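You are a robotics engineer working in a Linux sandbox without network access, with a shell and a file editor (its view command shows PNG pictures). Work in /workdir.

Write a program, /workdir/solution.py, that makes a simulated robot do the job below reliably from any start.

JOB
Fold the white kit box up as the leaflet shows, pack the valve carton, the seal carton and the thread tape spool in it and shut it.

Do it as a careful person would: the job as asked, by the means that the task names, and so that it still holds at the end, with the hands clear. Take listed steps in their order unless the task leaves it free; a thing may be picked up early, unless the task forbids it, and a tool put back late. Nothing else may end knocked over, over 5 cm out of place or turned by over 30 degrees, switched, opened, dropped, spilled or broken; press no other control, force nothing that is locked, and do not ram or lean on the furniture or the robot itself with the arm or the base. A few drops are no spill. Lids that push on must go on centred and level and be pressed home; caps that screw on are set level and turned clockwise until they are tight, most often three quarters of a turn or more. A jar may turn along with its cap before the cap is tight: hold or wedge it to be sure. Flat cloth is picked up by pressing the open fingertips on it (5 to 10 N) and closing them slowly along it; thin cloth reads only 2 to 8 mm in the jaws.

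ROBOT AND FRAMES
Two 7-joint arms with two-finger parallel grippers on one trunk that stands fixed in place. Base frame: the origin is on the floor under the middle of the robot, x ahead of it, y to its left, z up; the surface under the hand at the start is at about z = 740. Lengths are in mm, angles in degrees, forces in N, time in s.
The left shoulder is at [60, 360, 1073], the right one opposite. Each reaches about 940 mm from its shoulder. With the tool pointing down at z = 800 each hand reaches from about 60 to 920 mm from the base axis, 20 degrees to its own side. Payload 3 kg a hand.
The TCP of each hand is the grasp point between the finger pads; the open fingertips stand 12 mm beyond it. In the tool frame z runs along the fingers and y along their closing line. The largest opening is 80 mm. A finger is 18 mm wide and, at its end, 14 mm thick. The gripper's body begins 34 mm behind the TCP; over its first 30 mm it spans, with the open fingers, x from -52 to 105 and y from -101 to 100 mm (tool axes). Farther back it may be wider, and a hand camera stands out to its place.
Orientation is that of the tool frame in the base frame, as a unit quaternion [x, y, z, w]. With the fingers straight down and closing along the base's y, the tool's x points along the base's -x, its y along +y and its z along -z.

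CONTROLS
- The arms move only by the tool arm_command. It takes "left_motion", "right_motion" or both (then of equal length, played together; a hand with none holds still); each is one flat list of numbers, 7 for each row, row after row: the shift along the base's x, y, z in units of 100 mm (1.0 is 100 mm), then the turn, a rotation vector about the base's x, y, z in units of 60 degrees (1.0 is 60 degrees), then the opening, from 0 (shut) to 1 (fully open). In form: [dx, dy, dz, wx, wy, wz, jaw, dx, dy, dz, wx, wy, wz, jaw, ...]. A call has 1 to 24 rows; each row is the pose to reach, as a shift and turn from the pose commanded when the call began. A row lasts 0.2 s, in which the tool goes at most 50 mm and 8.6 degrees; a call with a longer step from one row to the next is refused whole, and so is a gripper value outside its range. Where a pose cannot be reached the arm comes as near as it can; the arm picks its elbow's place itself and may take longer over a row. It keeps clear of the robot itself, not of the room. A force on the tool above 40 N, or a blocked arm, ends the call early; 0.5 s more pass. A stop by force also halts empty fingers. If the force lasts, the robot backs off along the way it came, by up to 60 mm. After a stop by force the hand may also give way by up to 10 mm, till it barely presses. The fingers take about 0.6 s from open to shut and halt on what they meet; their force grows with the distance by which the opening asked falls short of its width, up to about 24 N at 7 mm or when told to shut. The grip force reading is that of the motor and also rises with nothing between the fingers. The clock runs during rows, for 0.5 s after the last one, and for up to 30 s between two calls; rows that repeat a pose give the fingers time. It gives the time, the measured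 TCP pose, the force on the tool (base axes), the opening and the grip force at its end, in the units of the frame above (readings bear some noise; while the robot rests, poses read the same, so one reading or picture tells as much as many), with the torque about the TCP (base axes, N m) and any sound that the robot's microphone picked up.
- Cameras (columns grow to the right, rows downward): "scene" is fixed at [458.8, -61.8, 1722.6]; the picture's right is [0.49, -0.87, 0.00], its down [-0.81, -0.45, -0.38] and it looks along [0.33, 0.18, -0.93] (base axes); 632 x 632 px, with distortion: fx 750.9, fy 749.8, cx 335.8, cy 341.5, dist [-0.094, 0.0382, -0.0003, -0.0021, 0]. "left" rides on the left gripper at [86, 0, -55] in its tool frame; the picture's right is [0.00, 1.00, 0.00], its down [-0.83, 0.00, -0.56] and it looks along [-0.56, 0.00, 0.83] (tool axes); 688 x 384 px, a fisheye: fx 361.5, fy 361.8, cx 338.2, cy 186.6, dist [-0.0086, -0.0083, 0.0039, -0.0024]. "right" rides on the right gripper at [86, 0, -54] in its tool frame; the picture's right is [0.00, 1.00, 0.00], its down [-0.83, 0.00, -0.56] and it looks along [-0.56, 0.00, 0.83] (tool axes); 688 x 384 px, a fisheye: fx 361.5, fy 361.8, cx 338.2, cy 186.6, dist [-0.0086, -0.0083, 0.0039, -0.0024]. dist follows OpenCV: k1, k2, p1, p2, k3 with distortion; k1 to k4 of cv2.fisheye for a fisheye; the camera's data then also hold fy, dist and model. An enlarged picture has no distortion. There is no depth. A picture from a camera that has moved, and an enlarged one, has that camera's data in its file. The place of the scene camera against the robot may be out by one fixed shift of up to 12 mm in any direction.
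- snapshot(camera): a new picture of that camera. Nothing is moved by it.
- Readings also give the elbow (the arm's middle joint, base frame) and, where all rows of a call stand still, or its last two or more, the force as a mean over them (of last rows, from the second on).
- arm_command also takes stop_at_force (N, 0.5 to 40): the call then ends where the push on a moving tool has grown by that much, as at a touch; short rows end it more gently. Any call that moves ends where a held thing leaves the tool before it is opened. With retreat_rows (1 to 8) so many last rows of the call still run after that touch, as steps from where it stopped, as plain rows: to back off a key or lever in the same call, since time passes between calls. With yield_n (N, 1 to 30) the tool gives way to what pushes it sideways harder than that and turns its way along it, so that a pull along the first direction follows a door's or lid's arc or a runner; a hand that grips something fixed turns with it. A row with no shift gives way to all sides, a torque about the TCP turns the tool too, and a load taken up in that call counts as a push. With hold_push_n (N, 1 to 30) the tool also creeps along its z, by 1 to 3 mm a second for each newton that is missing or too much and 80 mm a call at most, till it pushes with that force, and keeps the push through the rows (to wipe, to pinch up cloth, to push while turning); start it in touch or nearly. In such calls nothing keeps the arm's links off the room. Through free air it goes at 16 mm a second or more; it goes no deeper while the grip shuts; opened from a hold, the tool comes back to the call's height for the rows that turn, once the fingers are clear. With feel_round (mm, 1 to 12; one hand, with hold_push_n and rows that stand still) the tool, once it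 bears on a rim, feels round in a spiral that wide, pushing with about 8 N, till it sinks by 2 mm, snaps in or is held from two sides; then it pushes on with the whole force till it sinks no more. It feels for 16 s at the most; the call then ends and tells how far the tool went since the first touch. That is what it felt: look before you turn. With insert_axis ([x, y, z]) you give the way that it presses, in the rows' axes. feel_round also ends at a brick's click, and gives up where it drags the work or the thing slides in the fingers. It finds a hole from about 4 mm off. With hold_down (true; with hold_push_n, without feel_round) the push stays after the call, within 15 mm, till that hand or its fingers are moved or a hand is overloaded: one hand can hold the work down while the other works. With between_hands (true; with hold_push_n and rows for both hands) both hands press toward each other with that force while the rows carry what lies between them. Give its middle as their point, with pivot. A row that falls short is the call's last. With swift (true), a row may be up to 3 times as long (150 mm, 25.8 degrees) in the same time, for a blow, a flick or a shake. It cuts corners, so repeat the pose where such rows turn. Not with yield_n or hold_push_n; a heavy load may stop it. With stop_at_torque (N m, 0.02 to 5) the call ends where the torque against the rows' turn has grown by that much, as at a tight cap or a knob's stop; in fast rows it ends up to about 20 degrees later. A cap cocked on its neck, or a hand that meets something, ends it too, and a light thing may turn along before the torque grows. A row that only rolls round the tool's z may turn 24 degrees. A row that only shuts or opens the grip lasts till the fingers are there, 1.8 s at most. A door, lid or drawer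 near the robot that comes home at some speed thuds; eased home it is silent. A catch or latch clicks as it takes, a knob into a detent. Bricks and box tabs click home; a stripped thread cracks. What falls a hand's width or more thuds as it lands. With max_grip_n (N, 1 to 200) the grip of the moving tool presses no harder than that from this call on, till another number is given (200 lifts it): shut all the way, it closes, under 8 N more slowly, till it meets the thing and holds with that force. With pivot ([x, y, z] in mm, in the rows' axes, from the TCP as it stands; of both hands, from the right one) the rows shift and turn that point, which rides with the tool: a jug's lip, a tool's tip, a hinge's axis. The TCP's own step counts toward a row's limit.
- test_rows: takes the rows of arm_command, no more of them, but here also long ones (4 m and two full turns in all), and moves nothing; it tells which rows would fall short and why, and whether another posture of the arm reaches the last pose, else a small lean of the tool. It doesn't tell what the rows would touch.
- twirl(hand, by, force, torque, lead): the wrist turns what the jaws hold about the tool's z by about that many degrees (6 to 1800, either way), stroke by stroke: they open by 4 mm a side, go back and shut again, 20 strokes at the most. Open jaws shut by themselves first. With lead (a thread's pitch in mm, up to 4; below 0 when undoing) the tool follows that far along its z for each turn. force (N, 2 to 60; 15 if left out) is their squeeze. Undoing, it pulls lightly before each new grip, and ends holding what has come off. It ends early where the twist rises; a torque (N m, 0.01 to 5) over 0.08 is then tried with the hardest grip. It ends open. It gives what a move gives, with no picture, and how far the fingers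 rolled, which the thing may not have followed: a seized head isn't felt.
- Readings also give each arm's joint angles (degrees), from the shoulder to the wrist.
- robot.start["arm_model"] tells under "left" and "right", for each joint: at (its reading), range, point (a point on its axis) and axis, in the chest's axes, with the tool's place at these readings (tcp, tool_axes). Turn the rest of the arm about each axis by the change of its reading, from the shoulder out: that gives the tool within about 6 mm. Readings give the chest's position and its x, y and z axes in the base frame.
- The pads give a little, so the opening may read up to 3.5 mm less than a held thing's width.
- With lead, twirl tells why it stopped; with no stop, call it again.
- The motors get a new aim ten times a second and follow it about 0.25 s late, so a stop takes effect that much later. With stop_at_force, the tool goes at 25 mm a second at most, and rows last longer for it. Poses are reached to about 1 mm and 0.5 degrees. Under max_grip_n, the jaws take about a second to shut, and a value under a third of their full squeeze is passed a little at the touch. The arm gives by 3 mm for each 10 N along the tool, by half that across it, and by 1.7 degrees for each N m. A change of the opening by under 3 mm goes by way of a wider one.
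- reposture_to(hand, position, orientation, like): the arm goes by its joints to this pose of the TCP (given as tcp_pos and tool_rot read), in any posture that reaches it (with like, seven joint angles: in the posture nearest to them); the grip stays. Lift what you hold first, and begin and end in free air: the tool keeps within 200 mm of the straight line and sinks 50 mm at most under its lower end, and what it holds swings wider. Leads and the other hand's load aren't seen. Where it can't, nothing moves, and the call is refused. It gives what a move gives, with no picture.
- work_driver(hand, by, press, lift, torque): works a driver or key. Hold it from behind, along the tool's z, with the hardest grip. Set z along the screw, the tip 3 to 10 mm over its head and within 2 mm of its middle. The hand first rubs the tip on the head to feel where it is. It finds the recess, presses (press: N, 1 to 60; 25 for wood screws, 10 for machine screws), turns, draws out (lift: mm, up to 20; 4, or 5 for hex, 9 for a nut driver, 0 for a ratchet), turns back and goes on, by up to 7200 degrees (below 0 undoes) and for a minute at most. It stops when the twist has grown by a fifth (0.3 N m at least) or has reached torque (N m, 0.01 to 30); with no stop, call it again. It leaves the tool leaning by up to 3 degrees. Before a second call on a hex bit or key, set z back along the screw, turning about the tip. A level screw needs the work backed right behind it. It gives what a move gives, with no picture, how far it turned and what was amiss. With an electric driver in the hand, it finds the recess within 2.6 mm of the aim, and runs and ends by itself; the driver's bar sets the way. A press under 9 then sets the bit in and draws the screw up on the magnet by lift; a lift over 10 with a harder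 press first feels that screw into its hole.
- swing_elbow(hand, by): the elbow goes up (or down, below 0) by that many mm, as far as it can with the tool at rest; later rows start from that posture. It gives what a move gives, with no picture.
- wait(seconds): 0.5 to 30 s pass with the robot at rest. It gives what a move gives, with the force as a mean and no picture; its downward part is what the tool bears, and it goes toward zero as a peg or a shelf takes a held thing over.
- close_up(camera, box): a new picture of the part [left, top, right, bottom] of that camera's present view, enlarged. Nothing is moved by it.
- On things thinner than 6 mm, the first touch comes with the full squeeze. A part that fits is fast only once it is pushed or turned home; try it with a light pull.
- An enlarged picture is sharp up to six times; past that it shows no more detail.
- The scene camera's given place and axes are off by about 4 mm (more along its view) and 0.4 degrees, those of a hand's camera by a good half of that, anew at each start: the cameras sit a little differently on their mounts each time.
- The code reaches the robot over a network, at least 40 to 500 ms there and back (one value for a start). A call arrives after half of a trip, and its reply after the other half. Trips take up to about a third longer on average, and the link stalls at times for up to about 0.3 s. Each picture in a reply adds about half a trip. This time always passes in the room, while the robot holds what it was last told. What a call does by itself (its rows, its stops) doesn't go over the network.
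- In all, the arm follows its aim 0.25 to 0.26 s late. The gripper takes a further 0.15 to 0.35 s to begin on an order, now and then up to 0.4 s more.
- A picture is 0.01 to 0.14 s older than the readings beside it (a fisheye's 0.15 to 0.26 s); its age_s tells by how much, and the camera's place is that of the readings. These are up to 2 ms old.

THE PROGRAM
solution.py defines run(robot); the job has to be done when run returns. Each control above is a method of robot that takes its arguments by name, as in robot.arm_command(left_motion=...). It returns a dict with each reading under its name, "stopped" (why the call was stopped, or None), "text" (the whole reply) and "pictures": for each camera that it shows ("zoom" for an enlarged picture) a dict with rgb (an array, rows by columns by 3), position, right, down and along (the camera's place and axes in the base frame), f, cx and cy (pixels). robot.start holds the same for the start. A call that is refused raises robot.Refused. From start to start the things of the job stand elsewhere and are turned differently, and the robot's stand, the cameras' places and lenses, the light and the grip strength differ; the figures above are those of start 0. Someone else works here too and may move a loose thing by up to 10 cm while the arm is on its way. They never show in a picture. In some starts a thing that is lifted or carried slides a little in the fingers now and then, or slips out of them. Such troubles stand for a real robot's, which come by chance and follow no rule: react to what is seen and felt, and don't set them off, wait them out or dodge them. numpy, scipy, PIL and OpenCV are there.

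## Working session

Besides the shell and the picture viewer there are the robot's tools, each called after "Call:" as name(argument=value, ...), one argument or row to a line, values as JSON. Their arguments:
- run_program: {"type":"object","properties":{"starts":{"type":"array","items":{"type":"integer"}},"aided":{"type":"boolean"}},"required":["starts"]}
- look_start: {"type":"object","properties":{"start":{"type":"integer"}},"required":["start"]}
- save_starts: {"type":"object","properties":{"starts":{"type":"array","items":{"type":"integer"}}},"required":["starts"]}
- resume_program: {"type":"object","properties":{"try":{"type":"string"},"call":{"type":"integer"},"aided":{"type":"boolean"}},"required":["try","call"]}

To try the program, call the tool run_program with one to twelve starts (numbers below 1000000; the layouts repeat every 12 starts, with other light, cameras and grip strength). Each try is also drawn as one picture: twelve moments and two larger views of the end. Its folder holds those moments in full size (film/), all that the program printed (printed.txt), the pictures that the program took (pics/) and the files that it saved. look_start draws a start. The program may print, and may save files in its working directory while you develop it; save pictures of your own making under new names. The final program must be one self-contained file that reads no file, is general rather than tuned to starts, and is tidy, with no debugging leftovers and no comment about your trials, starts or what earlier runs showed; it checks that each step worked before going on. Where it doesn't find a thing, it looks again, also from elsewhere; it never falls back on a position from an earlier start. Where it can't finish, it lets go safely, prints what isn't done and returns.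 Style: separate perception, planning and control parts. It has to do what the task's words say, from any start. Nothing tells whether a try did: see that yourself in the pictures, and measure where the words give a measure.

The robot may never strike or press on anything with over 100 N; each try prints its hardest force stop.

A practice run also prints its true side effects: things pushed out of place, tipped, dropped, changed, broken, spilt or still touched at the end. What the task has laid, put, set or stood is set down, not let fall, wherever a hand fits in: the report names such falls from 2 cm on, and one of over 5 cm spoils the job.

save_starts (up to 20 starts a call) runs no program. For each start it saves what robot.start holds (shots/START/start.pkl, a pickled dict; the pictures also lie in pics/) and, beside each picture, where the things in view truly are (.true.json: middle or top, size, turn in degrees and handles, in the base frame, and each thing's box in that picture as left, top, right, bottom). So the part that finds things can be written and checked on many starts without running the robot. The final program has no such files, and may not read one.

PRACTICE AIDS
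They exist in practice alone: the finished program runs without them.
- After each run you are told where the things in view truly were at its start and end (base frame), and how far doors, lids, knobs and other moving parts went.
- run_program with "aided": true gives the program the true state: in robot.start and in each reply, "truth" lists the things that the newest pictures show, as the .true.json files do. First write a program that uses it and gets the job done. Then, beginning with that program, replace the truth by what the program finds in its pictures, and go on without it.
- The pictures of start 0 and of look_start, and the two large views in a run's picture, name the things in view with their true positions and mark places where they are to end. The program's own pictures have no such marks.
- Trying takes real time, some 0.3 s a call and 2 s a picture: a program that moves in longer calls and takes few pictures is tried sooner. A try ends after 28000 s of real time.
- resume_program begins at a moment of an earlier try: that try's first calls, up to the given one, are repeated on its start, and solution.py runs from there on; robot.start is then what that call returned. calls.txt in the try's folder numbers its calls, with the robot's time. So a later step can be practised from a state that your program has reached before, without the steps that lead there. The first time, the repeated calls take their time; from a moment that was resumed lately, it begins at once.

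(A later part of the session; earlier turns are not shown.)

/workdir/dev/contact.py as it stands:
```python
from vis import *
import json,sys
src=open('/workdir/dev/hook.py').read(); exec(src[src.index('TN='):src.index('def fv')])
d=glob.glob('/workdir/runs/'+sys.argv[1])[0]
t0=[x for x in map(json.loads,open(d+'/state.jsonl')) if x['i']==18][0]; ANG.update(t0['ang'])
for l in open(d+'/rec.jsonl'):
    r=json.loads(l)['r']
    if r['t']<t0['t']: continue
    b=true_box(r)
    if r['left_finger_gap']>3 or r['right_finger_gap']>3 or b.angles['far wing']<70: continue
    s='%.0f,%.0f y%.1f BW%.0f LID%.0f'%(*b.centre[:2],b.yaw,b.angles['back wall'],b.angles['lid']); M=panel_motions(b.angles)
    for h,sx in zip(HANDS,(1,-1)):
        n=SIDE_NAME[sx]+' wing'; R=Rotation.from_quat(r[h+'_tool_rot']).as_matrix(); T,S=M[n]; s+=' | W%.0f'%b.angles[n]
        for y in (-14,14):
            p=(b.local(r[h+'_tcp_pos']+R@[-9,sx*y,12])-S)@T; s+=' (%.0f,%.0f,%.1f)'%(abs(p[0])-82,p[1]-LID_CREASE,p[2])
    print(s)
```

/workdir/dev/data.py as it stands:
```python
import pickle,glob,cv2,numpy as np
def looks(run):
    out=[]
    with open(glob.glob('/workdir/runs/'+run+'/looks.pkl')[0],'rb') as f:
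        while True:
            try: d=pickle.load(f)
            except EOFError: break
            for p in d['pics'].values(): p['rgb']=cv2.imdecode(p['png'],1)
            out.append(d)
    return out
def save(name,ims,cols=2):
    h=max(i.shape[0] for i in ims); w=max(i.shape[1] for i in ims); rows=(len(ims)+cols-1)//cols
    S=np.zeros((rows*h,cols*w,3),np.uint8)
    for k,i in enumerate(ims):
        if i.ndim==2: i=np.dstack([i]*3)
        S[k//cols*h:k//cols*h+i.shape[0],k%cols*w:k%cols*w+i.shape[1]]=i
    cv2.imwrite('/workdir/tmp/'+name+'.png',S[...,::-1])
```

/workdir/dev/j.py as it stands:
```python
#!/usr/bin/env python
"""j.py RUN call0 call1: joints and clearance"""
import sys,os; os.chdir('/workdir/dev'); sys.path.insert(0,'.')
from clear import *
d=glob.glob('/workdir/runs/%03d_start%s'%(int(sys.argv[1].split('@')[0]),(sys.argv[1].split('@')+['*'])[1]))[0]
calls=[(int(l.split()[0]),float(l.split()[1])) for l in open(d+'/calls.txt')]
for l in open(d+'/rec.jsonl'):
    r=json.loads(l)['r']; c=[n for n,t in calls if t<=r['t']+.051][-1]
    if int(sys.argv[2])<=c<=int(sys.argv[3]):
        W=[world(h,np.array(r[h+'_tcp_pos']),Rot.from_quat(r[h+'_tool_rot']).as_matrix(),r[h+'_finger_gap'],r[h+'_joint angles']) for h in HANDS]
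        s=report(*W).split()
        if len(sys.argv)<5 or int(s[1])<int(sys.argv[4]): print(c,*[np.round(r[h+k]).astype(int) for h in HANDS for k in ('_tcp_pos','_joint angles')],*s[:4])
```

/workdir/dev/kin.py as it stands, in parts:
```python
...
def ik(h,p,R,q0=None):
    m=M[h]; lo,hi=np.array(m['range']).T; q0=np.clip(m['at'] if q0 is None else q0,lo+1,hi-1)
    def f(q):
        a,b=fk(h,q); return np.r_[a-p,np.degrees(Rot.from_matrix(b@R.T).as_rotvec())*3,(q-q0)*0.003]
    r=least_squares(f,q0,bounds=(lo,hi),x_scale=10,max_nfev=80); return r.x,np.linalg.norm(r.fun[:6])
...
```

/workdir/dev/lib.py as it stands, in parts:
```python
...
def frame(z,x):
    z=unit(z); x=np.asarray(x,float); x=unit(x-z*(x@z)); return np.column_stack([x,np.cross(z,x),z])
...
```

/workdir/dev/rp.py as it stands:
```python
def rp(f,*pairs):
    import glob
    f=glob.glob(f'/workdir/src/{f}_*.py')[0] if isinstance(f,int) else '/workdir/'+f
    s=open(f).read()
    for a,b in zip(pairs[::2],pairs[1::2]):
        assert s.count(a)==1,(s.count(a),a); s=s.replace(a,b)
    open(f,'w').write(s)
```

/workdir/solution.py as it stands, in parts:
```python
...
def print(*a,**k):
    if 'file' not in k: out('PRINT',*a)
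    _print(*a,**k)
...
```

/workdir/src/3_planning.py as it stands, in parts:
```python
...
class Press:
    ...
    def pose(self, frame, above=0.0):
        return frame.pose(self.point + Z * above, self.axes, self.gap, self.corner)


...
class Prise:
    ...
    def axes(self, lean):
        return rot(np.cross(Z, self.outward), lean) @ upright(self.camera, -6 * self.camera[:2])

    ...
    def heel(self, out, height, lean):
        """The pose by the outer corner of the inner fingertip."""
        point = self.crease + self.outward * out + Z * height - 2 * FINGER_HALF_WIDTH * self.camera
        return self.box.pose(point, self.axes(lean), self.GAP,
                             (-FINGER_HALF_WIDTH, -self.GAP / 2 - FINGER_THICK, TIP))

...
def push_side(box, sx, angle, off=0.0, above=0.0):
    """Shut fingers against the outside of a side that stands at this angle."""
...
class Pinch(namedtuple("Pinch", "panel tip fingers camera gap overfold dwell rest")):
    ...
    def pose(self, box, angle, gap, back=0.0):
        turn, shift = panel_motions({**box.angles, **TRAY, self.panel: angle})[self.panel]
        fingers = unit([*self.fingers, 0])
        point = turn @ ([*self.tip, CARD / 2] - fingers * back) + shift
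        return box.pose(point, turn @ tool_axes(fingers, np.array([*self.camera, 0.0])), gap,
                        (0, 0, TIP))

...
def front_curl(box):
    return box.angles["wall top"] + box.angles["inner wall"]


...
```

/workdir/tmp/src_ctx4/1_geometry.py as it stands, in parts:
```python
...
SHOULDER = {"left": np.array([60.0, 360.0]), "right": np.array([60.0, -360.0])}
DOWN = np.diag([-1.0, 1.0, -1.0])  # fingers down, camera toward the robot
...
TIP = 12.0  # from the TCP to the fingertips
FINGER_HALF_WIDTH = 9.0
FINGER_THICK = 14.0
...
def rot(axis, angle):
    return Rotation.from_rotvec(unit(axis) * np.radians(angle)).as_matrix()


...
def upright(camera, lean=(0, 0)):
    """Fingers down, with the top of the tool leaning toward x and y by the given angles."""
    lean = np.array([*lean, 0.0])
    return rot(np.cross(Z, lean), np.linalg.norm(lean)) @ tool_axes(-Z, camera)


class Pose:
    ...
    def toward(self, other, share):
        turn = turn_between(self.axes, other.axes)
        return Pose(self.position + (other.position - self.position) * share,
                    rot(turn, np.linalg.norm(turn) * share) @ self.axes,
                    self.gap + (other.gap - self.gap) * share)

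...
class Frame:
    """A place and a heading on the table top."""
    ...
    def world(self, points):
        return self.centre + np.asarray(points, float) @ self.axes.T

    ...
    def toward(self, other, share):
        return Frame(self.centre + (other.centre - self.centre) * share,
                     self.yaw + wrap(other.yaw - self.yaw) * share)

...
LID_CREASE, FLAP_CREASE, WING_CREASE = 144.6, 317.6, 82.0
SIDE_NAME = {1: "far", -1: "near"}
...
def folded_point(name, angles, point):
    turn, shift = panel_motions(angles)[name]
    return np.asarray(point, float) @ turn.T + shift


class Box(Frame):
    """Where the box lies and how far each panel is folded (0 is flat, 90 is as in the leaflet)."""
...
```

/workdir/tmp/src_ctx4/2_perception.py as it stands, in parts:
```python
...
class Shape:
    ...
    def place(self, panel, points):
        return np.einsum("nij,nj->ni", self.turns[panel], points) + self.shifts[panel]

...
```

```bash
cd /workdir && for s in 126 122 123; do ./F 57 @$s s=0 | tail -1;  ./F 57 @$s s=1 | tail -n +4; grep survey runs/057_start$s/log.txt | cut -c1-90; done; ./P - <<'E'
from vis import *
b=Box((577,160),0)
for a in (10,14,18,22,26):
    p=push_side(b,1,a); print(a,min((p.position+p.axes@[x,y,12])[2]-740 for x in(-9,9) for y in(-14,14)))
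E
cat dev/kin.py | head -30
```

```text
look 578.3,161.4 -0.7  sup 0.95  ERR 0.4,-0.3,0.0
  start_far_si:5 #39 |l |r | white 577,161,749 y-1 t9
  prise:1 #42 |l |r | white 565,160,741 y-1 t0 RS=23
  prise:2 #43 |l |r | white 569,158,742 y0 t0 RS=17
look 569.3,157.0 0.4 RS=18 sup 0.96  ERR 0.5,-0.6,-0.0
look survey edge 533.9,-348.0 0.1 658.0,162.2 -1.5  sup 1.00  ERR 0.3,-0.5,0.0 
look 577.7,160.6 -0.2  sup 0.97  ERR 0.3,-0.2,0.1
  start_far_si:5 #48 |l |r | white 576,161,750 y0 t10
  start_far_si:7 #49 |l |r | LS=-2
  start_far_si:9 #50 |l |r | white 575,161,748 y0 t9
  prise:1 #51 |l F0.4,-0.8,2.1 |r | white 571,159,742 y0 t0 RS=56
  prise:2 #52 |l |r | white 564,160,741 y-1 t0 RS=23
look 564.5,159.9 -0.7 RS=22 sup 0.94  ERR 0.2,-0.7,0.1
look survey edge 534.3,-340.0 0.2 720.9,160.2 -6.6  sup 0.99  ERR 0.2,-0.5,0.0 
look 577.8,159.7 0.2  sup 0.95  ERR -0.1,0.1,-0.2
  start_far_si:5 #52 |l |r | white 577,159,750 y0 t10
  prise:1 #55 |l |r | white 574,157,742 y0 t0 RS=58
  prise:2 #56 |l |r | RS=27
look 572.7,157.4 0.2 RS=26 sup 0.94  ERR 0.1,-0.1,-0.2
look survey edge 532.8,-344.0 0.0 703.5,161.9 23.7  sup 0.99  ERR -0.1,-0.3,-0.2 
10 -5.376388116228554
14 -1.7019761667228295
18 1.9164704327258733
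22 5.270062022817456
26 8.341528438297928
import pickle,numpy as np
from scipy.optimize import least_squares
from lib import *
S=pickle.load(open('/workdir/shots/0/start.pkl','rb')); M=S['arm_model']; CH=np.array([0,0,1073.1])
def fk(h,q,pts=False):
    m=M[h]; R=np.eye(3); t=np.zeros(3); P=[]
    for i in range(7):
        p=np.array(m['point'][i]); P.append(R@p+t+CH)
        r=rot(m['axis'][i],q[i]-m['at'][i]); t=t+R@(p-r@p); R=R@r
    p=R@m['tcp']+t+CH; Rt=R@np.array(m['tool_axes']).T
    return (p,Rt,np.array(P)) if pts else (p,Rt)
def ik(h,p,R,q0=None):
    m=M[h]; lo,hi=np.array(m['range']).T; q0=np.clip(m['at'] if q0 is None else q0,lo+1,hi-1)
    def f(q):
        a,b=fk(h,q); return np.r_[a-p,np.degrees(Rot.from_matrix(b@R.T).as_rotvec())*3,(q-q0)*0.003]
    r=least_squares(f,q0,bounds=(lo,hi),x_scale=10,max_nfev=80); return r.x,np.linalg.norm(r.fun[:6])
if __name__=='__main__':
    for lean in (0,10,20,30,45):
        for x in range(840,1100,10):
            q,e=ik('right',[x,-360,755],rot(Y,-lean)@DOWN)
            if e>1: break
            ql=q
        print(lean,x-10-60,ql)
    for z in (800,850,950):
        for x in range(840,1100,10):
            q,e=ik('right',[x,-360,z],DOWN)
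            if e>1: break
        print('z',z,x-70)
```

```bash
cd /workdir && ./P - <<'E'
from kin import *
for lean in (25,35,45,50,55,60):
    q=np.array([10,40,0,60,0,40,-170.])
    for x in range(900,1100,4):
        q,e=ik('right',[x,-360,761+12*np.cos(np.radians(lean))+9*np.sin(np.radians(lean))],rot(Y,-lean)@DOWN)
        if e>1: break
    print(lean,'tcp',x-4-60,'tip',round(x-64+12*np.sin(np.radians(lean))-9*np.cos(np.radians(lean))))
E
./P dev/j.py 57@121 293 296;./P dev/j.py 57@121 311 314
```

```text
25 tcp 872 tip 869
35 tcp 888 tip 888
45 tcp 896 tip 898
50 tcp 896 tip 899
55 tcp 892 tip 897
60 tcp 888 tip 894
293 [ 480  530 1006] [ 15 -14 -37 142 -11  50 -14] [ 848 -108  840] [  -5   63   29   74  -59   19 -144] body-body 537 body-wrist 567
294 [ 480  530 1006] [ 15 -14 -37 142 -11  50 -14] [ 848 -108  840] [  -5   63   29   74  -59   19 -144] body-body 537 body-wrist 567
295 [ 480  530 1006] [ 15 -14 -37 142 -11  50 -14] [ 847 -107  786] [  -3   69   26   69  -61   16 -143] body-body 550 body-wrist 569
296 [ 480  530 1006] [ 15 -14 -37 142 -11  50 -14] [ 847 -107  774] [  -2   71   26   68  -61   16 -143] body-body 554 body-wrist 570
311 [ 480  530 1006] [ 15 -14 -37 141 -11  50 -14] [ 900 -148  862] [   0   69   28   54  -46   38 -134] body-body 588 body-wrist 590
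312 [ 480  530 1006] [ 15 -14 -37 141 -11  50 -14] [ 935 -148  840] [  12   88    8   22   -9   36 -178] body-body 610 body-fore 615
313 [ 480  531 1006] [ 15 -14 -37 142 -11  50 -14] [ 935 -148  840] [  12   87    8   22   -9   36 -178] body-body 611 body-fore 615
314 [ 480  531 1006] [ 15 -14 -37 142 -11  50 -14] [ 935 -148  840] [  12   87    8   22   -9   36 -178] body-body 611 body-fore 615
```

```bash
cd /workdir && ./P - <<'E'
from rp import rp
rp(3,'''    """For a thing out of the grip's reach: a press on its top and the place to draw it to."""
''','''    """For a thing out of the grip's reach: a press on its top, as near the middle as the arm
    reaches, and the shift by which to draw it in."""
''',
'''    heading = np.degrees(np.arctan2(-inward[1], -inward[0]))
    start = Frame(place.centre, heading)
    axes, edge = upright(X, (-35, 0)), (-FINGER_HALF_WIDTH, 0, TIP)
    return start.pose([-6, 0, item.height], axes, 0, edge), -start.axes[:, 0] * (beyond + 8)
''','''    grid = np.linspace(-1, 1, 15)
    top = np.array([(a * (item.length / 2 - 6), b * (item.width / 2 - 6), 0)
                    for a in grid for b in grid if not item.round or np.hypot(a, b) <= 1])
    reach = np.linalg.norm(place.world(top)[:, :2] - SHOULDER["right"], axis=1)
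    best = np.argmin(10 * np.maximum(reach, PRESS_REACH) + np.linalg.norm(top, axis=1))
    spot = Frame(place.world(top[best]), heading(-inward))
    axes = upright(X, (-np.interp(reach[best], [PRESS_REACH - 35, PRESS_REACH], [30, 46]), 0))
    return (spot.pose(Z * item.height, axes, 0, (-FINGER_HALF_WIDTH, 0, TIP)),
            -spot.axes[:, 0] * (beyond + 8))
''',
'''GRIP_HEIGHT = 8.5''','''PRESS_REACH = 885.0  # the same for a fingertip, with the hand in line with the arm
GRIP_HEIGHT = 8.5''',
'self.heel(-24, 1, lean) for','self.heel(-24, -2, lean) for',
'''    """Shut fingers against the outside of a wing, near its front end."""
    name = f"{SIDE_NAME[sx]} wing"
    out = np.interp(wing, [50, 85], [46, 32])
    point = folded_point(name, {**angles, name: wing},
                         [sx * (WING_CREASE + out), LID_CREASE + 135, 0])
    touch = (-FINGER_HALF_WIDTH, -sx * np.interp(wing, [50, 90], [10, FINGER_THICK]),
             TIP - np.interp(wing, [50, 80], [6, 0]))
    axes = rot(X, -20 * sx) @ upright(X * sx, (24 if sx > 0 else -30, 0))
    return frame.pose(point + X * sx * off, axes, 0, touch)
''','''    """Shut fingers against the outside of a wing, near its front end. Their flank pushes its edge
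    until it is about as steep as they are; from then on their tip bears on its face."""
    def on_wing(angle, out):
        name = f"{SIDE_NAME[sx]} wing"
        return folded_point(name, {**angles, name: angle},
                            [sx * (WING_CREASE + out), LID_CREASE + 135, 0])

    steep = 70
    point = (on_wing(max(wing, steep), 26)
             + on_wing(min(wing, steep), WING_WIDTH) - on_wing(steep, WING_WIDTH))
    axes = rot(X, -20 * sx) @ upright(X * sx, (24 if sx > 0 else -30, 0))
    return frame.pose(point + X * sx * off, axes, 0, (-FINGER_HALF_WIDTH, -sx * FINGER_THICK, TIP))
''',
'(34, -65), (23, -66))','(34, -65), (22, -66))',
'off=0.0, height=22.0):','off=0.0, above=0.0):',
'''CARD / 2 + off) + Z * height
    return box.pose(point, upright(outward, 20 * outward[:2]), 70,''','''CARD / 2 + off) + Z * (28 + above)
    return box.pose(point, upright(outward, lean), 70,''',
'def against_wall(box, outward, off','def against_wall(box, outward, lean, off')
open('src/3_planning.py','a').write('''
def back_up(box, off=0.0, above=0.0):
    """The left hand behind the back wall, leaning well away from the hand that shuts the lid."""
    return against_wall(box, Y, (6, 29), off, above)


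def push_in(box, way, above=0.0):
    return against_wall(box, -X, (-15, 0), -way, above)

''')
rp(3,'lean, off=0.0, above=0.0):\n    """Both','lean, off, above):\n    """Both')
rp(1,'SIDE_HEIGHT = 53.5\n','SIDE_HEIGHT, WING_WIDTH = 53.5, 45.5\n')
rp(5,'front_curl(self.box) > 160','front_curl(self.box) > 130',
'elif curl < 140 or start < 78:','elif curl < 130 or start < 78:',
'start = min(box.angles["far side"], box.angles["near side"]) - 4','start = max(19, min(box.angles["far side"], box.angles["near side"]) - 4)',
'box.angles, start, 12)','box.angles, start, 20)',
'left=against_wall(box, Y, 10))','left=back_up(box, 10))',
'left=against_wall(box, Y))','left=back_up(box))',
'left=against_wall(box, Y, 10, 70))','left=back_up(box, 10, 45))',
'right=against_wall(box, -X, 12))','right=push_in(box, -12))',
'right=against_wall(box, -X, -way))','right=push_in(box, way))',
'[against_wall(box, -X, 15 - way, height) for height in (22, 80)]','[push_in(box, way - 15, above) for above in (0, 55)]')
rp(1,'''def wrap(angle''','''def heading(v):
    return np.degrees(np.arctan2(v[1], v[0]))


def wrap(angle''')
rp(2,'TIP, np.degrees(np.arctan2(toward[1], toward[0])))','TIP, heading(toward))')
E
tail -22 src/3_planning.py; ./B
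```

```text
    stages = [first, (min(slope, 23), 111), (16, 111), (12, 107)]
    return [first] + [stage for a, b in zip(stages, stages[1:]) for stage in steps(a, b, 3)]


def press_lid(box, height):
    return box.pose([0, -66, height], upright(-Y, (0, -8)), 50, (FINGER_HALF_WIDTH, 0, TIP))


def against_wall(box, outward, lean, off, above):
    """Both open fingers against the outside of the wall that faces this way."""
    point = outward * (np.abs(outward) @ [BASE_X, BASE_Y, 0] + CARD / 2 + off) + Z * (28 + above)
    return box.pose(point, upright(outward, lean), 70, (-FINGER_HALF_WIDTH, 0, TIP))


def back_up(box, off=0.0, above=0.0):
    """The left hand behind the back wall, leaning well away from the hand that shuts the lid."""
    return against_wall(box, Y, (6, 29), off, above)


def push_in(box, way, above=0.0):
    return against_wall(box, -X, (-15, 0), -way, above)
```

Call:
run_program(
  starts=[120,121,122,126],
  aided=true,
)

```text
start 120: the program ran to its end; ended at 1018 s after 428 calls; force stops 0; side effects: none; picture: runs/058_start120/film.png
truly, at the start (base frame, mm): white kit box middle [703.0, 132.0, 741.0], turned 4.0 degrees; valve carton middle [878.0, -72.0, 750.0], turned -50.0 degrees; white kit box inside top [703.0, 134.0, 743.0], turned 4.0 degrees; seal carton middle [789.0, -182.0, 750.0], turned -87.0 degrees; thread tape spool middle [663.0, -193.0, 749.0], turned -80.0 degrees; white kit box left back ear middle [582.0, 242.0, 741.0], turned to 0.0 degrees (shut 90.0, open 0.0); white kit box left side middle [590.0, 124.0, 741.0], turned to -0.0 degrees (shut 90.0, open 0.0); white kit box back wall middle [694.0, 250.0, 741.0], turned to 0.0 degrees (shut 90.0, open 0.0); white kit box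 left lid wing middle [584.0, 359.0, 741.0], turned to 0.0 degrees (shut 90.0, open 0.0); white kit box left front ear middle [598.0, 7.0, 741.0], turned to -0.0 degrees (shut 90.0, open 0.0); white kit box lid middle [687.0, 363.0, 741.0], turned to -0.0 degrees (shut 90.0, open 0.0); white kit box front wall middle [711.0, 14.0, 741.0], turned to -0.0 degrees (shut 90.0, open 0.0); white kit box right back ear middle [807.0, 257.0, 741.0], turned to 0.0 degrees (shut 90.0, open 0.0); white kit box wall top middle [713.0, -16.0, 741.0], turned to 0.0 degrees (shut 90.0, open 0.0); white kit box right side middle [816.0, 140.0, 741.0], turned to -0.0 degrees (shut 90.0, open 0.0); white kit box inner wall middle [715.0, -45.0, 741.0], turned to 0.0 degrees (shut 90.0, open 0.0)
truly, at the end (base frame, mm): white kit box middle [643.0, 79.0, 741.0], turned 1.0 degrees; white kit box wall top middle [644.0, -10.0, 795.0], turned to 80.7 degrees (shut 90.0, open 0.0); white kit box front wall middle [644.0, -13.0, 768.0], turned to 89.5 degrees (shut 90.0, open 0.0); white kit box inner wall middle [643.0, -6.0, 769.0], turned to 98.4 degrees (shut 90.0, open 0.0); white kit box lid flap middle [643.0, -2.0, 770.0], turned to 86.7 degrees (shut 90.0, open 0.0); white kit box back wall middle [642.0, 171.0, 768.0], turned to 87.7 degrees (shut 90.0, open 0.0); white kit box lid middle [643.0, 86.0, 793.0], turned to 93.1 degrees (shut 90.0, open 0.0); white kit box left lid wing middle [560.0, 82.0, 772.0], turned to 88.0 degrees (shut 90.0, open 0.0); white kit box left side middle [556.0, 78.0, 768.0], turned to 89.5 degrees (shut 90.0, open 0.0); white kit box right side middle [729.0, 79.0, 768.0], turned to 89.8 degrees (shut 90.0, open 0.0); kit box leaflet middle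 [987.0, 218.0, 873.0], turned -92.0 degrees
truly, parts that move: white kit box left back ear turns from 90 (shut) to 0 (open) degrees: 0 at the start, -34.2 to 148.4 on the way, 89.5 at the end; white kit box left side turns from 90 (shut) to 0 (open) degrees: -0 at the start, -1.2 to 149.7 on the way, 89.5 at the end; white kit box back wall turns from 90 (shut) to 0 (open) degrees: 0 at the start, -0.8 to 90.5 on the way, 87.7 at the end; white kit box left lid wing turns from 90 (shut) to 0 (open) degrees: 0 at the start, 0 to 99.4 on the way, 88 at the end; white kit box left front ear turns from 90 (shut) to 0 (open) degrees: -0 at the start, -33.8 to 148.1 on the way, 89.6 at the end; white kit box lid turns from 90 (shut) to 0 (open) degrees: -0 at the start, -1.8 to 93.1 on the way, 93.1 at the end; white kit box front wall turns from 90 (shut) to 0 (open) degrees: -0 at the start, -0 to 90.5 on the way, 89.5 at the end; white kit box right back ear turns from 90 (shut) to 0 (open) degrees: 0 at the start, -35.7 to 148 on the way, 89.5 at the end

start 121: the program ran to its end; ended at 939 s after 425 calls; force stops 0; side effects: none; picture: runs/058_start121/film.png
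truly, at the start (base frame, mm): white kit box middle [663.0, 141.0, 741.0], turned 15.0 degrees; valve carton middle [850.0, -106.0, 750.0], turned -79.0 degrees; white kit box inside top [662.0, 142.0, 743.0], turned 15.0 degrees; seal carton middle [762.0, -113.0, 750.0], turned -107.0 degrees; thread tape spool middle [681.0, -159.0, 749.0], turned -98.0 degrees; white kit box left back ear middle [523.0, 225.0, 741.0], turned to 0.0 degrees (shut 90.0, open 0.0); white kit box left side middle [553.0, 112.0, 741.0], turned to -0.0 degrees (shut 90.0, open 0.0); white kit box left lid wing middle [503.0, 341.0, 741.0], turned to 0.0 degrees (shut 90.0, open 0.0); white kit box back wall middle [632.0, 255.0, 741.0], turned to 0.0 degrees (shut 90.0, open 0.0); white kit box lid middle [603.0, 364.0, 741.0], turned to -0.0 degrees (shut 90.0, open 0.0); white kit box left front ear middle [584.0, -2.0, 741.0], turned to -0.0 degrees (shut 90.0, open 0.0); white kit box right back ear middle [742.0, 283.0, 741.0], turned to 0.0 degrees (shut 90.0, open 0.0); white kit box lid flap middle [576.0, 469.0, 741.0], turned to 0.0 degrees (shut 90.0, open 0.0); white kit box front wall middle [693.0, 26.0, 741.0], turned to -0.0 degrees (shut 90.0, open 0.0); white kit box right lid wing middle [702.0, 394.0, 741.0], turned to 0.0 degrees (shut 90.0, open 0.0); white kit box right side middle [772.0, 170.0, 741.0], turned to -0.0 degrees (shut 90.0, open 0.0)
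truly, at the end (base frame, mm): white kit box wall top middle [644.0, -9.0, 795.0], turned to 80.7 degrees (shut 90.0, open 0.0); white kit box front wall middle [644.0, -13.0, 768.0], turned to 89.5 degrees (shut 90.0, open 0.0); white kit box left back ear middle [587.0, 167.0, 768.0], turned to 89.5 degrees (shut 90.0, open 0.0); white kit box inner wall middle [644.0, -6.0, 769.0], turned to 98.4 degrees (shut 90.0, open 0.0); white kit box lid flap middle [644.0, -1.0, 768.0], turned to 86.2 degrees (shut 90.0, open 0.0); white kit box back wall middle [644.0, 172.0, 768.0], turned to 87.7 degrees (shut 90.0, open 0.0); white kit box lid middle [644.0, 86.0, 792.0], turned to 93.6 degrees (shut 90.0, open 0.0); white kit box left lid wing middle [561.0, 83.0, 772.0], turned to 88.0 degrees (shut 90.0, open 0.0); white kit box left side middle [557.0, 79.0, 768.0], turned to 89.6 degrees (shut 90.0, open 0.0); white kit box right side middle [731.0, 79.0, 768.0], turned to 89.8 degrees (shut 90.0, open 0.0)
truly, parts that move: white kit box left back ear turns from 90 (shut) to 0 (open) degrees: 0 at the start, -38.7 to 148.2 on the way, 89.5 at the end; white kit box left side turns from 90 (shut) to 0 (open) degrees: -0 at the start, -2.1 to 150.8 on the way, 89.6 at the end; white kit box left lid wing turns from 90 (shut) to 0 (open) degrees: 0 at the start, 0 to 99.6 on the way, 88 at the end; white kit box back wall turns from 90 (shut) to 0 (open) degrees: 0 at the start, -0.5 to 90.5 on the way, 87.7 at the end; white kit box lid turns from 90 (shut) to 0 (open) degrees: -0 at the start, -2.2 to 93.6 on the way, 93.6 at the end; white kit box left front ear turns from 90 (shut) to 0 (open) degrees: -0 at the start, -38.3 to 148 on the way, 89.6 at the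 end; white kit box right back ear turns from 90 (shut) to 0 (open) degrees: 0 at the start, -32.6 to 148.2 on the way, 89.5 at the end; white kit box lid flap turns from 90 (shut) to 0 (open) degrees: 0 at the start, 0 to 117.6 on the way, 86.2 at the end

start 122: the program ran to its end; ended at 979 s after 437 calls; force stops 0; side effects: none; picture: runs/058_start122/film.png
truly, at the start (base frame, mm): white kit box middle [721.0, 161.0, 741.0], turned -7.0 degrees; valve carton middle [879.0, -146.0, 750.0], turned -59.0 degrees; white kit box inside top [721.0, 162.0, 743.0], turned -7.0 degrees; seal carton middle [764.0, -115.0, 750.0], turned -74.0 degrees; thread tape spool middle [657.0, -157.0, 749.0], turned -48.0 degrees; white kit box left side middle [608.0, 174.0, 741.0], turned to -0.0 degrees (shut 90.0, open 0.0); white kit box left back ear middle [622.0, 290.0, 741.0], turned to 0.0 degrees (shut 90.0, open 0.0); white kit box back wall middle [735.0, 278.0, 741.0], turned to -0.0 degrees (shut 90.0, open 0.0); white kit box left front ear middle [595.0, 57.0, 741.0], turned to -0.0 degrees (shut 90.0, open 0.0); white kit box inner wall middle [700.0, -16.0, 741.0], turned to 0.0 degrees (shut 90.0, open 0.0); white kit box left lid wing middle [646.0, 406.0, 741.0], turned to 0.0 degrees (shut 90.0, open 0.0); white kit box front wall middle [707.0, 43.0, 741.0], turned to -0.0 degrees (shut 90.0, open 0.0); white kit box wall top middle [703.0, 13.0, 741.0], turned to 0.0 degrees (shut 90.0, open 0.0); white kit box lid middle [748.0, 390.0, 741.0], turned to -0.0 degrees (shut 90.0, open 0.0); white kit box right side middle [833.0, 147.0, 741.0], turned to -0.0 degrees (shut 90.0, open 0.0); white kit box right back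 ear middle [847.0, 264.0, 741.0], turned to 0.0 degrees (shut 90.0, open 0.0)
truly, at the end (base frame, mm): white kit box wall top middle [648.0, -9.0, 795.0], turned to 80.6 degrees (shut 90.0, open 0.0); white kit box front wall middle [648.0, -12.0, 768.0], turned to 89.5 degrees (shut 90.0, open 0.0); white kit box inner wall middle [647.0, -5.0, 769.0], turned to 98.6 degrees (shut 90.0, open 0.0); white kit box lid flap middle [647.0, -1.0, 768.0], turned to 87.8 degrees (shut 90.0, open 0.0); white kit box back wall middle [642.0, 171.0, 768.0], turned to 89.2 degrees (shut 90.0, open 0.0); white kit box lid middle [645.0, 85.0, 792.0], turned to 92.3 degrees (shut 90.0, open 0.0); white kit box left lid wing middle [562.0, 80.0, 771.0], turned to 88.0 degrees (shut 90.0, open 0.0); white kit box left side middle [558.0, 77.0, 768.0], turned to 89.8 degrees (shut 90.0, open 0.0); white kit box right side middle [731.0, 82.0, 768.0], turned to 89.7 degrees (shut 90.0, open 0.0)
truly, parts that move: white kit box left side turns from 90 (shut) to 0 (open) degrees: -0 at the start, -2 to 151 on the way, 89.8 at the end; white kit box left back ear turns from 90 (shut) to 0 (open) degrees: 0 at the start, -39.4 to 147.8 on the way, 89.6 at the end; white kit box back wall turns from 90 (shut) to 0 (open) degrees: -0 at the start, -0.6 to 90.5 on the way, 89.2 at the end; white kit box left front ear turns from 90 (shut) to 0 (open) degrees: -0 at the start, -39 to 148.1 on the way, 89.6 at the end; white kit box inner wall turns from 90 (shut) to 0 (open) degrees: 0 at the start, 0 to 102.9 on the way, 98.6 at the end; white kit box left lid wing turns from 90 (shut) to 0 (open) degrees: 0 at the start, 0 to 99.6 on the way, 88 at the end; white kit box front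 wall turns from 90 (shut) to 0 (open) degrees: -0 at the start, -0 to 90.5 on the way, 89.5 at the end; white kit box wall top turns from 90 (shut) to 0 (open) degrees: 0 at the start, 0 to 97.2 on the way, 80.6 at the end

start 126: the program ran to its end; ended at 1076 s after 409 calls; force stops 1, the hardest at 40 N; side effects: none; picture: runs/058_start126/film.png
truly, at the start (base frame, mm): white kit box middle [658.0, 163.0, 741.0], turned -1.0 degrees; valve carton middle [820.0, -192.0, 750.0], turned -110.0 degrees; white kit box inside top [658.0, 164.0, 743.0], turned -1.0 degrees; seal carton middle [819.0, -68.0, 750.0], turned -98.0 degrees; thread tape spool middle [716.0, -223.0, 749.0], turned -52.0 degrees; white kit box left side middle [545.0, 166.0, 741.0], turned to -0.0 degrees (shut 90.0, open 0.0); white kit box left front ear middle [542.0, 48.0, 741.0], turned to -0.0 degrees (shut 90.0, open 0.0); white kit box left back ear middle [548.0, 283.0, 741.0], turned to 0.0 degrees (shut 90.0, open 0.0); white kit box front wall middle [655.0, 44.0, 741.0], turned to -0.0 degrees (shut 90.0, open 0.0); white kit box back wall middle [661.0, 281.0, 741.0], turned to -0.0 degrees (shut 90.0, open 0.0); white kit box wall top middle [654.0, 14.0, 741.0], turned to 0.0 degrees (shut 90.0, open 0.0); white kit box inner wall middle [653.0, -15.0, 741.0], turned to 0.0 degrees (shut 90.0, open 0.0); white kit box left lid wing middle [561.0, 400.0, 741.0], turned to 0.0 degrees (shut 90.0, open 0.0); white kit box right side middle [771.0, 160.0, 741.0], turned to -0.0 degrees (shut 90.0, open 0.0); white kit box lid middle [664.0, 394.0, 741.0], turned to -0.0 degrees (shut 90.0, open 0.0); white kit box right front ear middle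 [768.0, 42.0, 741.0], turned to -0.0 degrees (shut 90.0, open 0.0)
truly, at the end (base frame, mm): white kit box middle [638.0, -75.0, 741.0], turned 15.0 degrees; valve carton middle [621.0, -25.0, 753.0], turned -165.0 degrees; white kit box inside top [638.0, -73.0, 743.0], turned 15.0 degrees; seal carton middle [608.0, -108.0, 753.0], turned -165.0 degrees; thread tape spool middle [682.0, -87.0, 752.0], turned -38.0 degrees; white kit box lid flap middle [649.0, -115.0, 913.0], turned to 64.9 degrees (shut 90.0, open 0.0); white kit box left lid wing middle [552.0, -77.0, 846.0], turned to 84.3 degrees (shut 90.0, open 0.0); white kit box right lid wing middle [714.0, -33.0, 846.0], turned to 84.4 degrees (shut 90.0, open 0.0); white kit box lid middle [628.0, -38.0, 857.0], turned to 49.5 degrees (shut 90.0, open 0.0); white kit box left side middle [554.0, -98.0, 768.0], turned to 88.7 degrees (shut 90.0, open 0.0); white kit box wall top middle [661.0, -160.0, 795.0], turned to 80.2 degrees (shut 90.0, open 0.0); white kit box inner wall middle [660.0, -157.0, 770.0], turned to 98.9 degrees (shut 90.0, open 0.0); white kit box front wall middle [662.0, -163.0, 768.0], turned to 89.5 degrees (shut 90.0, open 0.0); white kit box right side middle [722.0, -52.0, 768.0], turned to 88.7 degrees (shut 90.0, open 0.0); white kit box left back ear middle [559.0, -4.0, 769.0], turned to 89.1 degrees (shut 90.0, open 0.0); white kit box right back ear middle [671.0, 26.0, 769.0], turned to 89.1 degrees (shut 90.0, open 0.0)
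truly, parts that move: white kit box left side turns from 90 (shut) to 0 (open) degrees: -0 at the start, -1.4 to 150.1 on the way, 88.7 at the end; white kit box left front ear turns from 90 (shut) to 0 (open) degrees: -0 at the start, -35.5 to 148 on the way, 89.6 at the end; white kit box left back ear turns from 90 (shut) to 0 (open) degrees: 0 at the start, -35.9 to 147.9 on the way, 89.1 at the end; white kit box front wall turns from 90 (shut) to 0 (open) degrees: -0 at the start, -0 to 90.5 on the way, 89.5 at the end; white kit box back wall turns from 90 (shut) to 0 (open) degrees: -0 at the start, -0.5 to 88.1 on the way, 63.9 at the end; white kit box wall top turns from 90 (shut) to 0 (open) degrees: 0 at the start, 0 to 97.3 on the way, 80.2 at the end; white kit box inner wall turns from 90 (shut) to 0 (open) degrees: 0 at the start, 0 to 110.1 on the way, 98.9 at the end; white kit box left lid wing turns from 90 (shut) to 0 (open) degrees: 0 at the start, -0.1 to 99.4 on the way, 84.3 at the end
Setback in the step 'fold the far wing in': a pose is out of reach
Setback in the step 'bring the lid over with its wings inside': stopped in row 22 (left hand): the force on the tool passed its limit at 40 N (the readings are from after the stop); the commanded pose is now the measured one
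Setback in the step 'bring the lid over with its wings inside': a pose is out of reach
Stopped: a pose is out of reach. Not done: bring the lid over with its wings inside; tuck the flap in and press the lid home; push the box back from the table's edge.
```

```bash
cd /workdir && ./S 58 | cut -c1-150 | grep -v "^  "; W=230 ./F 58 @126 s=12 | head -7;  W=230 ./F 58 @126 s=18 | sed -E 's/(valve|seal |threa) [0-9,-]+ y-?[0-9]+ t[0-9]+ ?//g'; for s in 120 121 122; do ./P dev/contact.py 058_start$s | sed -n '1p;2p;4p'; done
```

```text
058_start120 last 20 tries {0: 2, 8: 1} click [8, 8] err 1.6 sup 0.8 F (19, 3) yaw18 1.7 25 27 89/89 85 85 28 84 85 33 49 49 69 63
058_start121 last 20 tries {0: 2, 8: 1} click [8, 8] err 1.5 sup 0.8 F (20, 3) yaw18 1.3 27 27 89/89 86 85 27 85 84 33 51 49 68 63
058_start122 last 20 tries {0: 3, 8: 1} click [8, 8] err 0.7 sup 0.84 F (22, 3) yaw18 3.0 25 27 88/90 86 85 27 85 85 33 48 49 69 68
058_start126 last 18 tries {0: 2, 8: 1, 12: 2} click [8, 8] err 0.9 sup 0.87 F (19, 3) yaw18 19.1 23 27 88/89 84 84 29 84 84 32 0/47 50 69 29
17:39
# 058_start126
== 12 fold the far wing in #230
  hold:2 #236 |l |r F-1.0,-1.1,3.7 |
  hold:2 #237 |l |r F-1.2,-1.8,5.8 |
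  fold_by_pinc:6 #238 |l |r F-1.1,-0.2,5.8 |
  fold_by_pinc:6 #239 |l |r F0.0,-1.1,4.7 |
17:39
# 058_start126
== 18 bring the lid over with its wings inside #374
  swing_lid:6 #381 |l F7.6,-0.7,1.5 |r F-7.0,0.8,-1.8 e-4.0,1.1,0.1 | white 586,161,742 y2 t0 BW=35 LW=85 RW=99
  swing_lid:12 #382 |l F7.0,1.6,0.8 |r F-6.1,-0.2,-1.1 | white 590,120,744 y4 t2 LBE=88 RBE=88 BW=63 LID=1 RW=101
  swing_lid:12 #383 |l F5.8,1.0,5.9 e2.6,1.6,4.4 |r F-5.0,0.9,1.8 | white 591,20,741 y5 t0 BW=65 LID=19 RW=104
  swing_lid:12 #384 |l F2.7,1.0,1.1 g13.7 |r F-2.7,-0.7,-0.4 | white 592,8,744 y1 t2 LID=56 LW=76 RW=111 FL=65  STOP row 22 (left hand): the force on t
PRINT Setback in the step 'bring the lid over with its wings inside': stopped in row 22 (left hand): the force on the tool passed its limit at 40 N (the readings are from after the stop); the commanded pose is now the measured one
  complete:8 #385 |l F3.2,1.3,-0.7 |r | white 580,29,748 y2 t4 BW=76 LID=50 LW=83 RW=96
  complete:8 #386 |l F1.9,1.5,0.2 |r | white 603,22,743 y10 t1 BW=73 LID=42 LW=73 RW=82
  complete:8 #387 |l |r | white 603,1,742 y18 t0 BW=66 LID=34 LW=55 RW=71
  views:2 #388 |l |r | white 608,-3,741 y19 t0 LBE=86 BW=41 LID=27 LW=50 RW=63
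look 608.3,-3.4 19.1 BW=40 LID=29 FL=59 RW=64 RFE=86 LW=50 LFE=86 sup 0.87  ERR 0.6,0.1,-0.1 WT-7 FL-5 LFE-4
  swing_lid:6 #402 |l F4.3,2.3,0.5 |r F-3.8,-2.3,0.0 | white 605,-4,742 y17 t0 LW=94 RW=101
  swing_lid:12 #403 |l F4.2,0.5,1.5 |r F-4.0,-2.2,-0.4 | white 626,-57,742 y18 t0 BW=64 LID=41 LW=96
  swing_lid:12 #404 |l F2.5,1.8,1.2 |r F-2.4,-1.0,0.0 | white 633,-75,741 y19 t0 LID=58
  swing_lid:12 #405 |l F2.7,0.6,0.8 |r F-2.2,-1.0,0.4 e-4.9,9.6,29.0 |  SHORT left  row 1 (row 1: the arm is stretched; short by 4.0 mm and 0.0 degrees)
PRINT Setback in the step 'bring the lid over with its wings inside': a pose is out of reach
  complete:8 #406 |l |r e-5.0,9.6,27.8 | white 638,-75,741 y15 t0 LBE=89 LID=50 LW=84 RW=85
  complete:8 #407 |l |r e-3.4,8.9,27.3 | RS=89
  views:2 #408 |l g0.1 |r e-26.3,81.5,-73.9 g0.0 |  SHORT left  row 1 (row 1: the arm is stretched; short by 23.0 mm and 0.0 degrees)
  views:5 #409 |l g72.1 |r e-26.7,81.5,-74.0 g0.0 |  SHORT left  row 3 (row 3: the arm is stretched; short by 21.0 mm and 0.0 degrees)
PRINT Stopped: a pose is out of reach. Not done: bring the lid over with its wings inside; tuck the flap in and press the lid home; push the box back from the table's edge.
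588,160 y1.6 BW34 LID-1 | W98 (24,133,0.3) (47,116,-2.1) | W87 (22,137,1.1) (28,109,0.6)
588,159 y2.7 BW70 LID11 | W99 (25,128,1.0) (53,133,-1.9) | W87 (19,127,0.2) (43,114,0.2)
582,79 y3.7 BW90 LID65 | W100 (30,125,2.1) (32,153,3.4) | W88 (23,117,-1.1) (43,137,-2.0)
582,159 y1.2 BW34 LID-1 | W99 (24,133,1.0) (46,116,-1.8) | W92 (22,137,0.4) (28,109,-0.4)
582,158 y1.6 BW68 LID14 | W102 (25,128,1.2) (52,134,-3.5) | W89 (20,129,0.2) (44,116,-0.1)
578,80 y2.0 BW90 LID65 | W104 (30,126,0.7) (33,154,1.1) | W89 (26,120,-0.3) (45,140,-0.8)
584,159 y1.9 BW34 LID-1 | W97 (17,134,0.8) (39,117,-1.1) | W85 (15,137,0.1) (22,110,0.0)
585,151 y3.0 BW71 LID10 | W98 (18,128,1.1) (45,134,-1.6) | W88 (11,128,0.0) (36,114,0.1)
582,77 y3.9 BW89 LID68 | W102 (25,126,2.3) (26,154,3.6) | W88 (20,117,-1.2) (39,137,-1.9)
```

```bash
cd /workdir && W=230 ./F 58 @126 s=12 | sed -n 8,11p; ./P dev/j.py 58@126 237 240; ./P dev/j.py 58@126 228 230 | cut -c1-60; ./P dev/contact.py 058_start126 | head -3; for s in 120 121 122 126; do grep -h "^look" runs/058_start$s/log.txt | grep -oE "BW=[0-9]+|LID=-?[0-9]+|[LR]W=[0-9]+" | tr '\n' ' '; ./P - <<E
import json
x=[x for x in map(json.loads,open('runs/058_start$s/state.jsonl')) if x['i']==18][0]
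print([(n,round(x['box'][2][n],1),x['ang'][n]) for n in('back wall','lid','far wing','near wing')])
E
done; ./B run=58@126 step=18 last=18 RPC=2
```

```text
  fold_by_pinc:6 #240 |l |r F-0.4,-0.4,5.5 |
  fold_by_pinc:7 #241 |l |r F-0.2,-0.2,5.3 |  SHORT left  row 6 (row 6: joint 4 at its end (1 is at the shoulder); short by 5.0 mm and 0.0 degrees)
PRINT Setback in the step 'fold the far wing in': a pose is out of reach
  complete:8 #242 |l |r F-1.0,0.8,5.8 |  SHORT left  row 7 (row 7: the arm is stretched; short by 4.0 mm and 0.0 degrees)
237 [ 523  349 1006] [ -9 -10  10 140   2  50   0] [549  73 812] [  6  44  34 119  -2   1 -61] body-block 215 body-wrist 221
238 [ 710  453 1000] [-29  72  27  27  23 126 -17] [549  73 812] [  6  44  34 119  -2   1 -61] fing-body 384 fing-block 388
239 [711 455 894] [-31  81  38  28   9 119 -21] [549  73 812] [  6  44  34 119  -2   1 -61] fing-body 357 fing-block 359
240 [709 454 865] [-32  84  43  27   3 118 -22] [549  73 812] [  6  44  34 119  -2   1 -61] fing-body 351 fing-block 354
228 [ 576  208 1006] [ -3   3  19 126  -1  52  17] [ 480 -25
229 [ 523  349 1005] [ -9 -10  10 140   2  50   0] [ 521  -1
586,162 y1.5 BW35 LID-1 | W99 (16,133,1.2) (38,116,-1.7) | W85 (11,137,0.4) (18,110,0.3)
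590,119 y3.5 BW63 LID1 | W101 (21,137,-0.1) (49,133,-3.8) | W85 (11,141,0.9) (30,120,0.9)
591,20 y4.7 BW65 LID19 | W104 (17,123,1.5) (43,130,-3.0) | W85 (4,121,-0.0) (29,108,0.1)
BW=33 RW=49 LW=49 BW=91 LID=63 RW=89 LW=87 BW=87 LID=94 [('back wall', 33.1, 32.7), ('lid', -1.9, -1.0), ('far wing', 49.5, 49.2), ('near wing', 49.2, 49.0)]
BW=33 RW=51 LW=49 BW=92 LID=63 RW=88 LW=87 BW=88 LID=93 [('back wall', 33.8, 32.8), ('lid', -2.2, -0.8), ('far wing', 52.3, 48.6), ('near wing', 49.1, 48.9)]
BW=33 RW=48 LW=49 BW=90 LID=68 RW=87 LW=89 BW=89 LID=93 [('back wall', 32.2, 31.8), ('lid', -2.2, -1.4), ('far wing', 47.8, 48.9), ('near wing', 48.9, 48.8)]
BW=32 RW=0 RW=47 LW=50 BW=40 LID=29 RW=64 LW=50 [('back wall', 30.7, 31.6), ('lid', -0.8, -1.1), ('far wing', 46.9, 49.7), ('near wing', 49.8, 49.7)]
resume 058_start126 374
```

```bash
cd /workdir && cat > dev/margins.py <<'E'
from kin import *
import glob,json,sys,collections
R=collections.defaultdict(list)
print(np.array(M['left']['range']).astype(int).tolist(),np.array(M['right']['range']).astype(int).tolist())
for d in sorted(sum([glob.glob('/workdir/runs/%03d_*'%int(r)) for r in sys.argv[1:]],[])):
    st=[(x['t'],x['i']) for x in map(json.loads,open(d+'/state.jsonl'))]; W={}
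    for l in open(d+'/rec.jsonl'):
        r=json.loads(l)['r']; s=([-1]+[i for t,i in st if t<r['t']])[-1]
        for h in ('left','right'):
            q=np.array(r[h+'_joint angles']); lo,hi=np.array(M[h]['range']).T
            for j in range(7): k=(s,h[0],j+1,'lo' if q[j]-lo[j]<hi[j]-q[j] else 'hi'); W[k]=min(W.get(k,99),q[j]-lo[j],hi[j]-q[j])
    for k,v in W.items(): R[k].append(int(v))
for k in sorted(R):
    if min(R[k])<(22 if k[2:]==(4,'lo') else 6): print(k,sorted(R[k])[:12])
E
./P dev/margins.py 57 58
```

```text
[[-164, 164], [-99, 99], [-164, 164], [6, 174], [-164, 164], [-33, 179], [-209, 119]] [[-164, 164], [-99, 99], [-164, 164], [6, 174], [-164, 164], [-33, 179], [-209, 119]]
(10, 'l', 7, 'hi') [0, 1, 1, 2, 3, 5, 5, 6, 6, 6, 7, 8]
(12, 'l', 2, 'hi') [4, 15, 15, 17, 17, 19, 21, 22, 22, 22, 22, 23]
(12, 'l', 4, 'lo') [0, 19, 19, 20, 21, 22, 25, 26, 26, 27, 27, 28]
(15, 'r', 4, 'lo') [15, 40, 40, 40, 41, 41, 41, 42, 44, 44, 44, 47]
(18, 'l', 4, 'lo') [20, 58, 60, 60, 60, 60, 60, 61, 61, 62, 63, 63]
```

Call:
resume_program(
  try="058_start126",
  call=374,
  aided=true,
)

```text
start 126: the program ran to its end; ended at 1258 s after 204 calls; force stops 1, the hardest at 40 N; side effects: none; picture: runs/059_start126/film.png
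truly, at the start (base frame, mm): white kit box middle [658.0, 163.0, 741.0], turned -1.0 degrees; valve carton middle [820.0, -192.0, 750.0], turned -110.0 degrees; white kit box inside top [658.0, 164.0, 743.0], turned -1.0 degrees; seal carton middle [819.0, -68.0, 750.0], turned -98.0 degrees; thread tape spool middle [716.0, -223.0, 749.0], turned -52.0 degrees; white kit box left side middle [545.0, 166.0, 741.0], turned to -0.0 degrees (shut 90.0, open 0.0); white kit box left front ear middle [542.0, 48.0, 741.0], turned to -0.0 degrees (shut 90.0, open 0.0); white kit box left back ear middle [548.0, 283.0, 741.0], turned to 0.0 degrees (shut 90.0, open 0.0); white kit box front wall middle [655.0, 44.0, 741.0], turned to -0.0 degrees (shut 90.0, open 0.0); white kit box back wall middle [661.0, 281.0, 741.0], turned to -0.0 degrees (shut 90.0, open 0.0); white kit box wall top middle [654.0, 14.0, 741.0], turned to 0.0 degrees (shut 90.0, open 0.0); white kit box inner wall middle [653.0, -15.0, 741.0], turned to 0.0 degrees (shut 90.0, open 0.0); white kit box left lid wing middle [561.0, 400.0, 741.0], turned to 0.0 degrees (shut 90.0, open 0.0); white kit box right side middle [771.0, 160.0, 741.0], turned to -0.0 degrees (shut 90.0, open 0.0); white kit box lid middle [664.0, 394.0, 741.0], turned to -0.0 degrees (shut 90.0, open 0.0); white kit box right front ear middle [768.0, 42.0, 741.0], turned to -0.0 degrees (shut 90.0, open 0.0)
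truly, at the end (base frame, mm): white kit box middle [625.0, -30.0, 741.0], turned 18.0 degrees; white kit box lid flap middle [652.0, -113.0, 836.0], turned to 68.7 degrees (shut 90.0, open 0.0); white kit box wall top middle [652.0, -115.0, 795.0], turned to 80.2 degrees (shut 90.0, open 0.0); white kit box front wall middle [653.0, -118.0, 768.0], turned to 89.6 degrees (shut 90.0, open 0.0); white kit box right back ear middle [653.0, 71.0, 768.0], turned to 90.0 degrees (shut 90.0, open 0.0); white kit box inner wall middle [651.0, -111.0, 770.0], turned to 98.9 degrees (shut 90.0, open 0.0); white kit box right lid wing middle [704.0, -6.0, 805.0], turned to 88.3 degrees (shut 90.0, open 0.0); white kit box lid middle [623.0, -21.0, 823.0], turned to 70.0 degrees (shut 90.0, open 0.0); white kit box back wall middle [598.0, 57.0, 768.0], turned to 90.4 degrees (shut 90.0, open 0.0); white kit box right side middle [708.0, -4.0, 768.0], turned to 90.2 degrees (shut 90.0, open 0.0); white kit box left side middle [542.0, -57.0, 768.0], turned to 88.7 degrees (shut 90.0, open 0.0); kit box leaflet middle [1018.0, 169.0, 873.0], turned -95.0 degrees
truly, parts that move: white kit box left side turns from 90 (shut) to 0 (open) degrees: -0 at the start, -1.4 to 150.1 on the way, 88.7 at the end; white kit box left front ear turns from 90 (shut) to 0 (open) degrees: -0 at the start, -35.5 to 148 on the way, 89.8 at the end; white kit box left back ear turns from 90 (shut) to 0 (open) degrees: 0 at the start, -35.9 to 147.9 on the way, 90 at the end; white kit box front wall turns from 90 (shut) to 0 (open) degrees: -0 at the start, -0 to 90.5 on the way, 89.6 at the end; white kit box back wall turns from 90 (shut) to 0 (open) degrees: -0 at the start, -0.5 to 90.5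 on the way, 90.4 at the end; white kit box wall top turns from 90 (shut) to 0 (open) degrees: 0 at the start, 0 to 97.3 on the way, 80.2 at the end; white kit box inner wall turns from 90 (shut) to 0 (open) degrees: 0 at the start, 0 to 110.1 on the way, 98.9 at the end; white kit box left lid wing turns from 90 (shut) to 0 (open) degrees: 0 at the start, -0.1 to 99.4 on the way, 87.2 at the end
Setback in the step 'bring the lid over with its wings inside': stopped in row 2 (left hand): the force on the tool passed its limit at 40 N (the readings are from after the stop); the commanded pose is now the measured one
```

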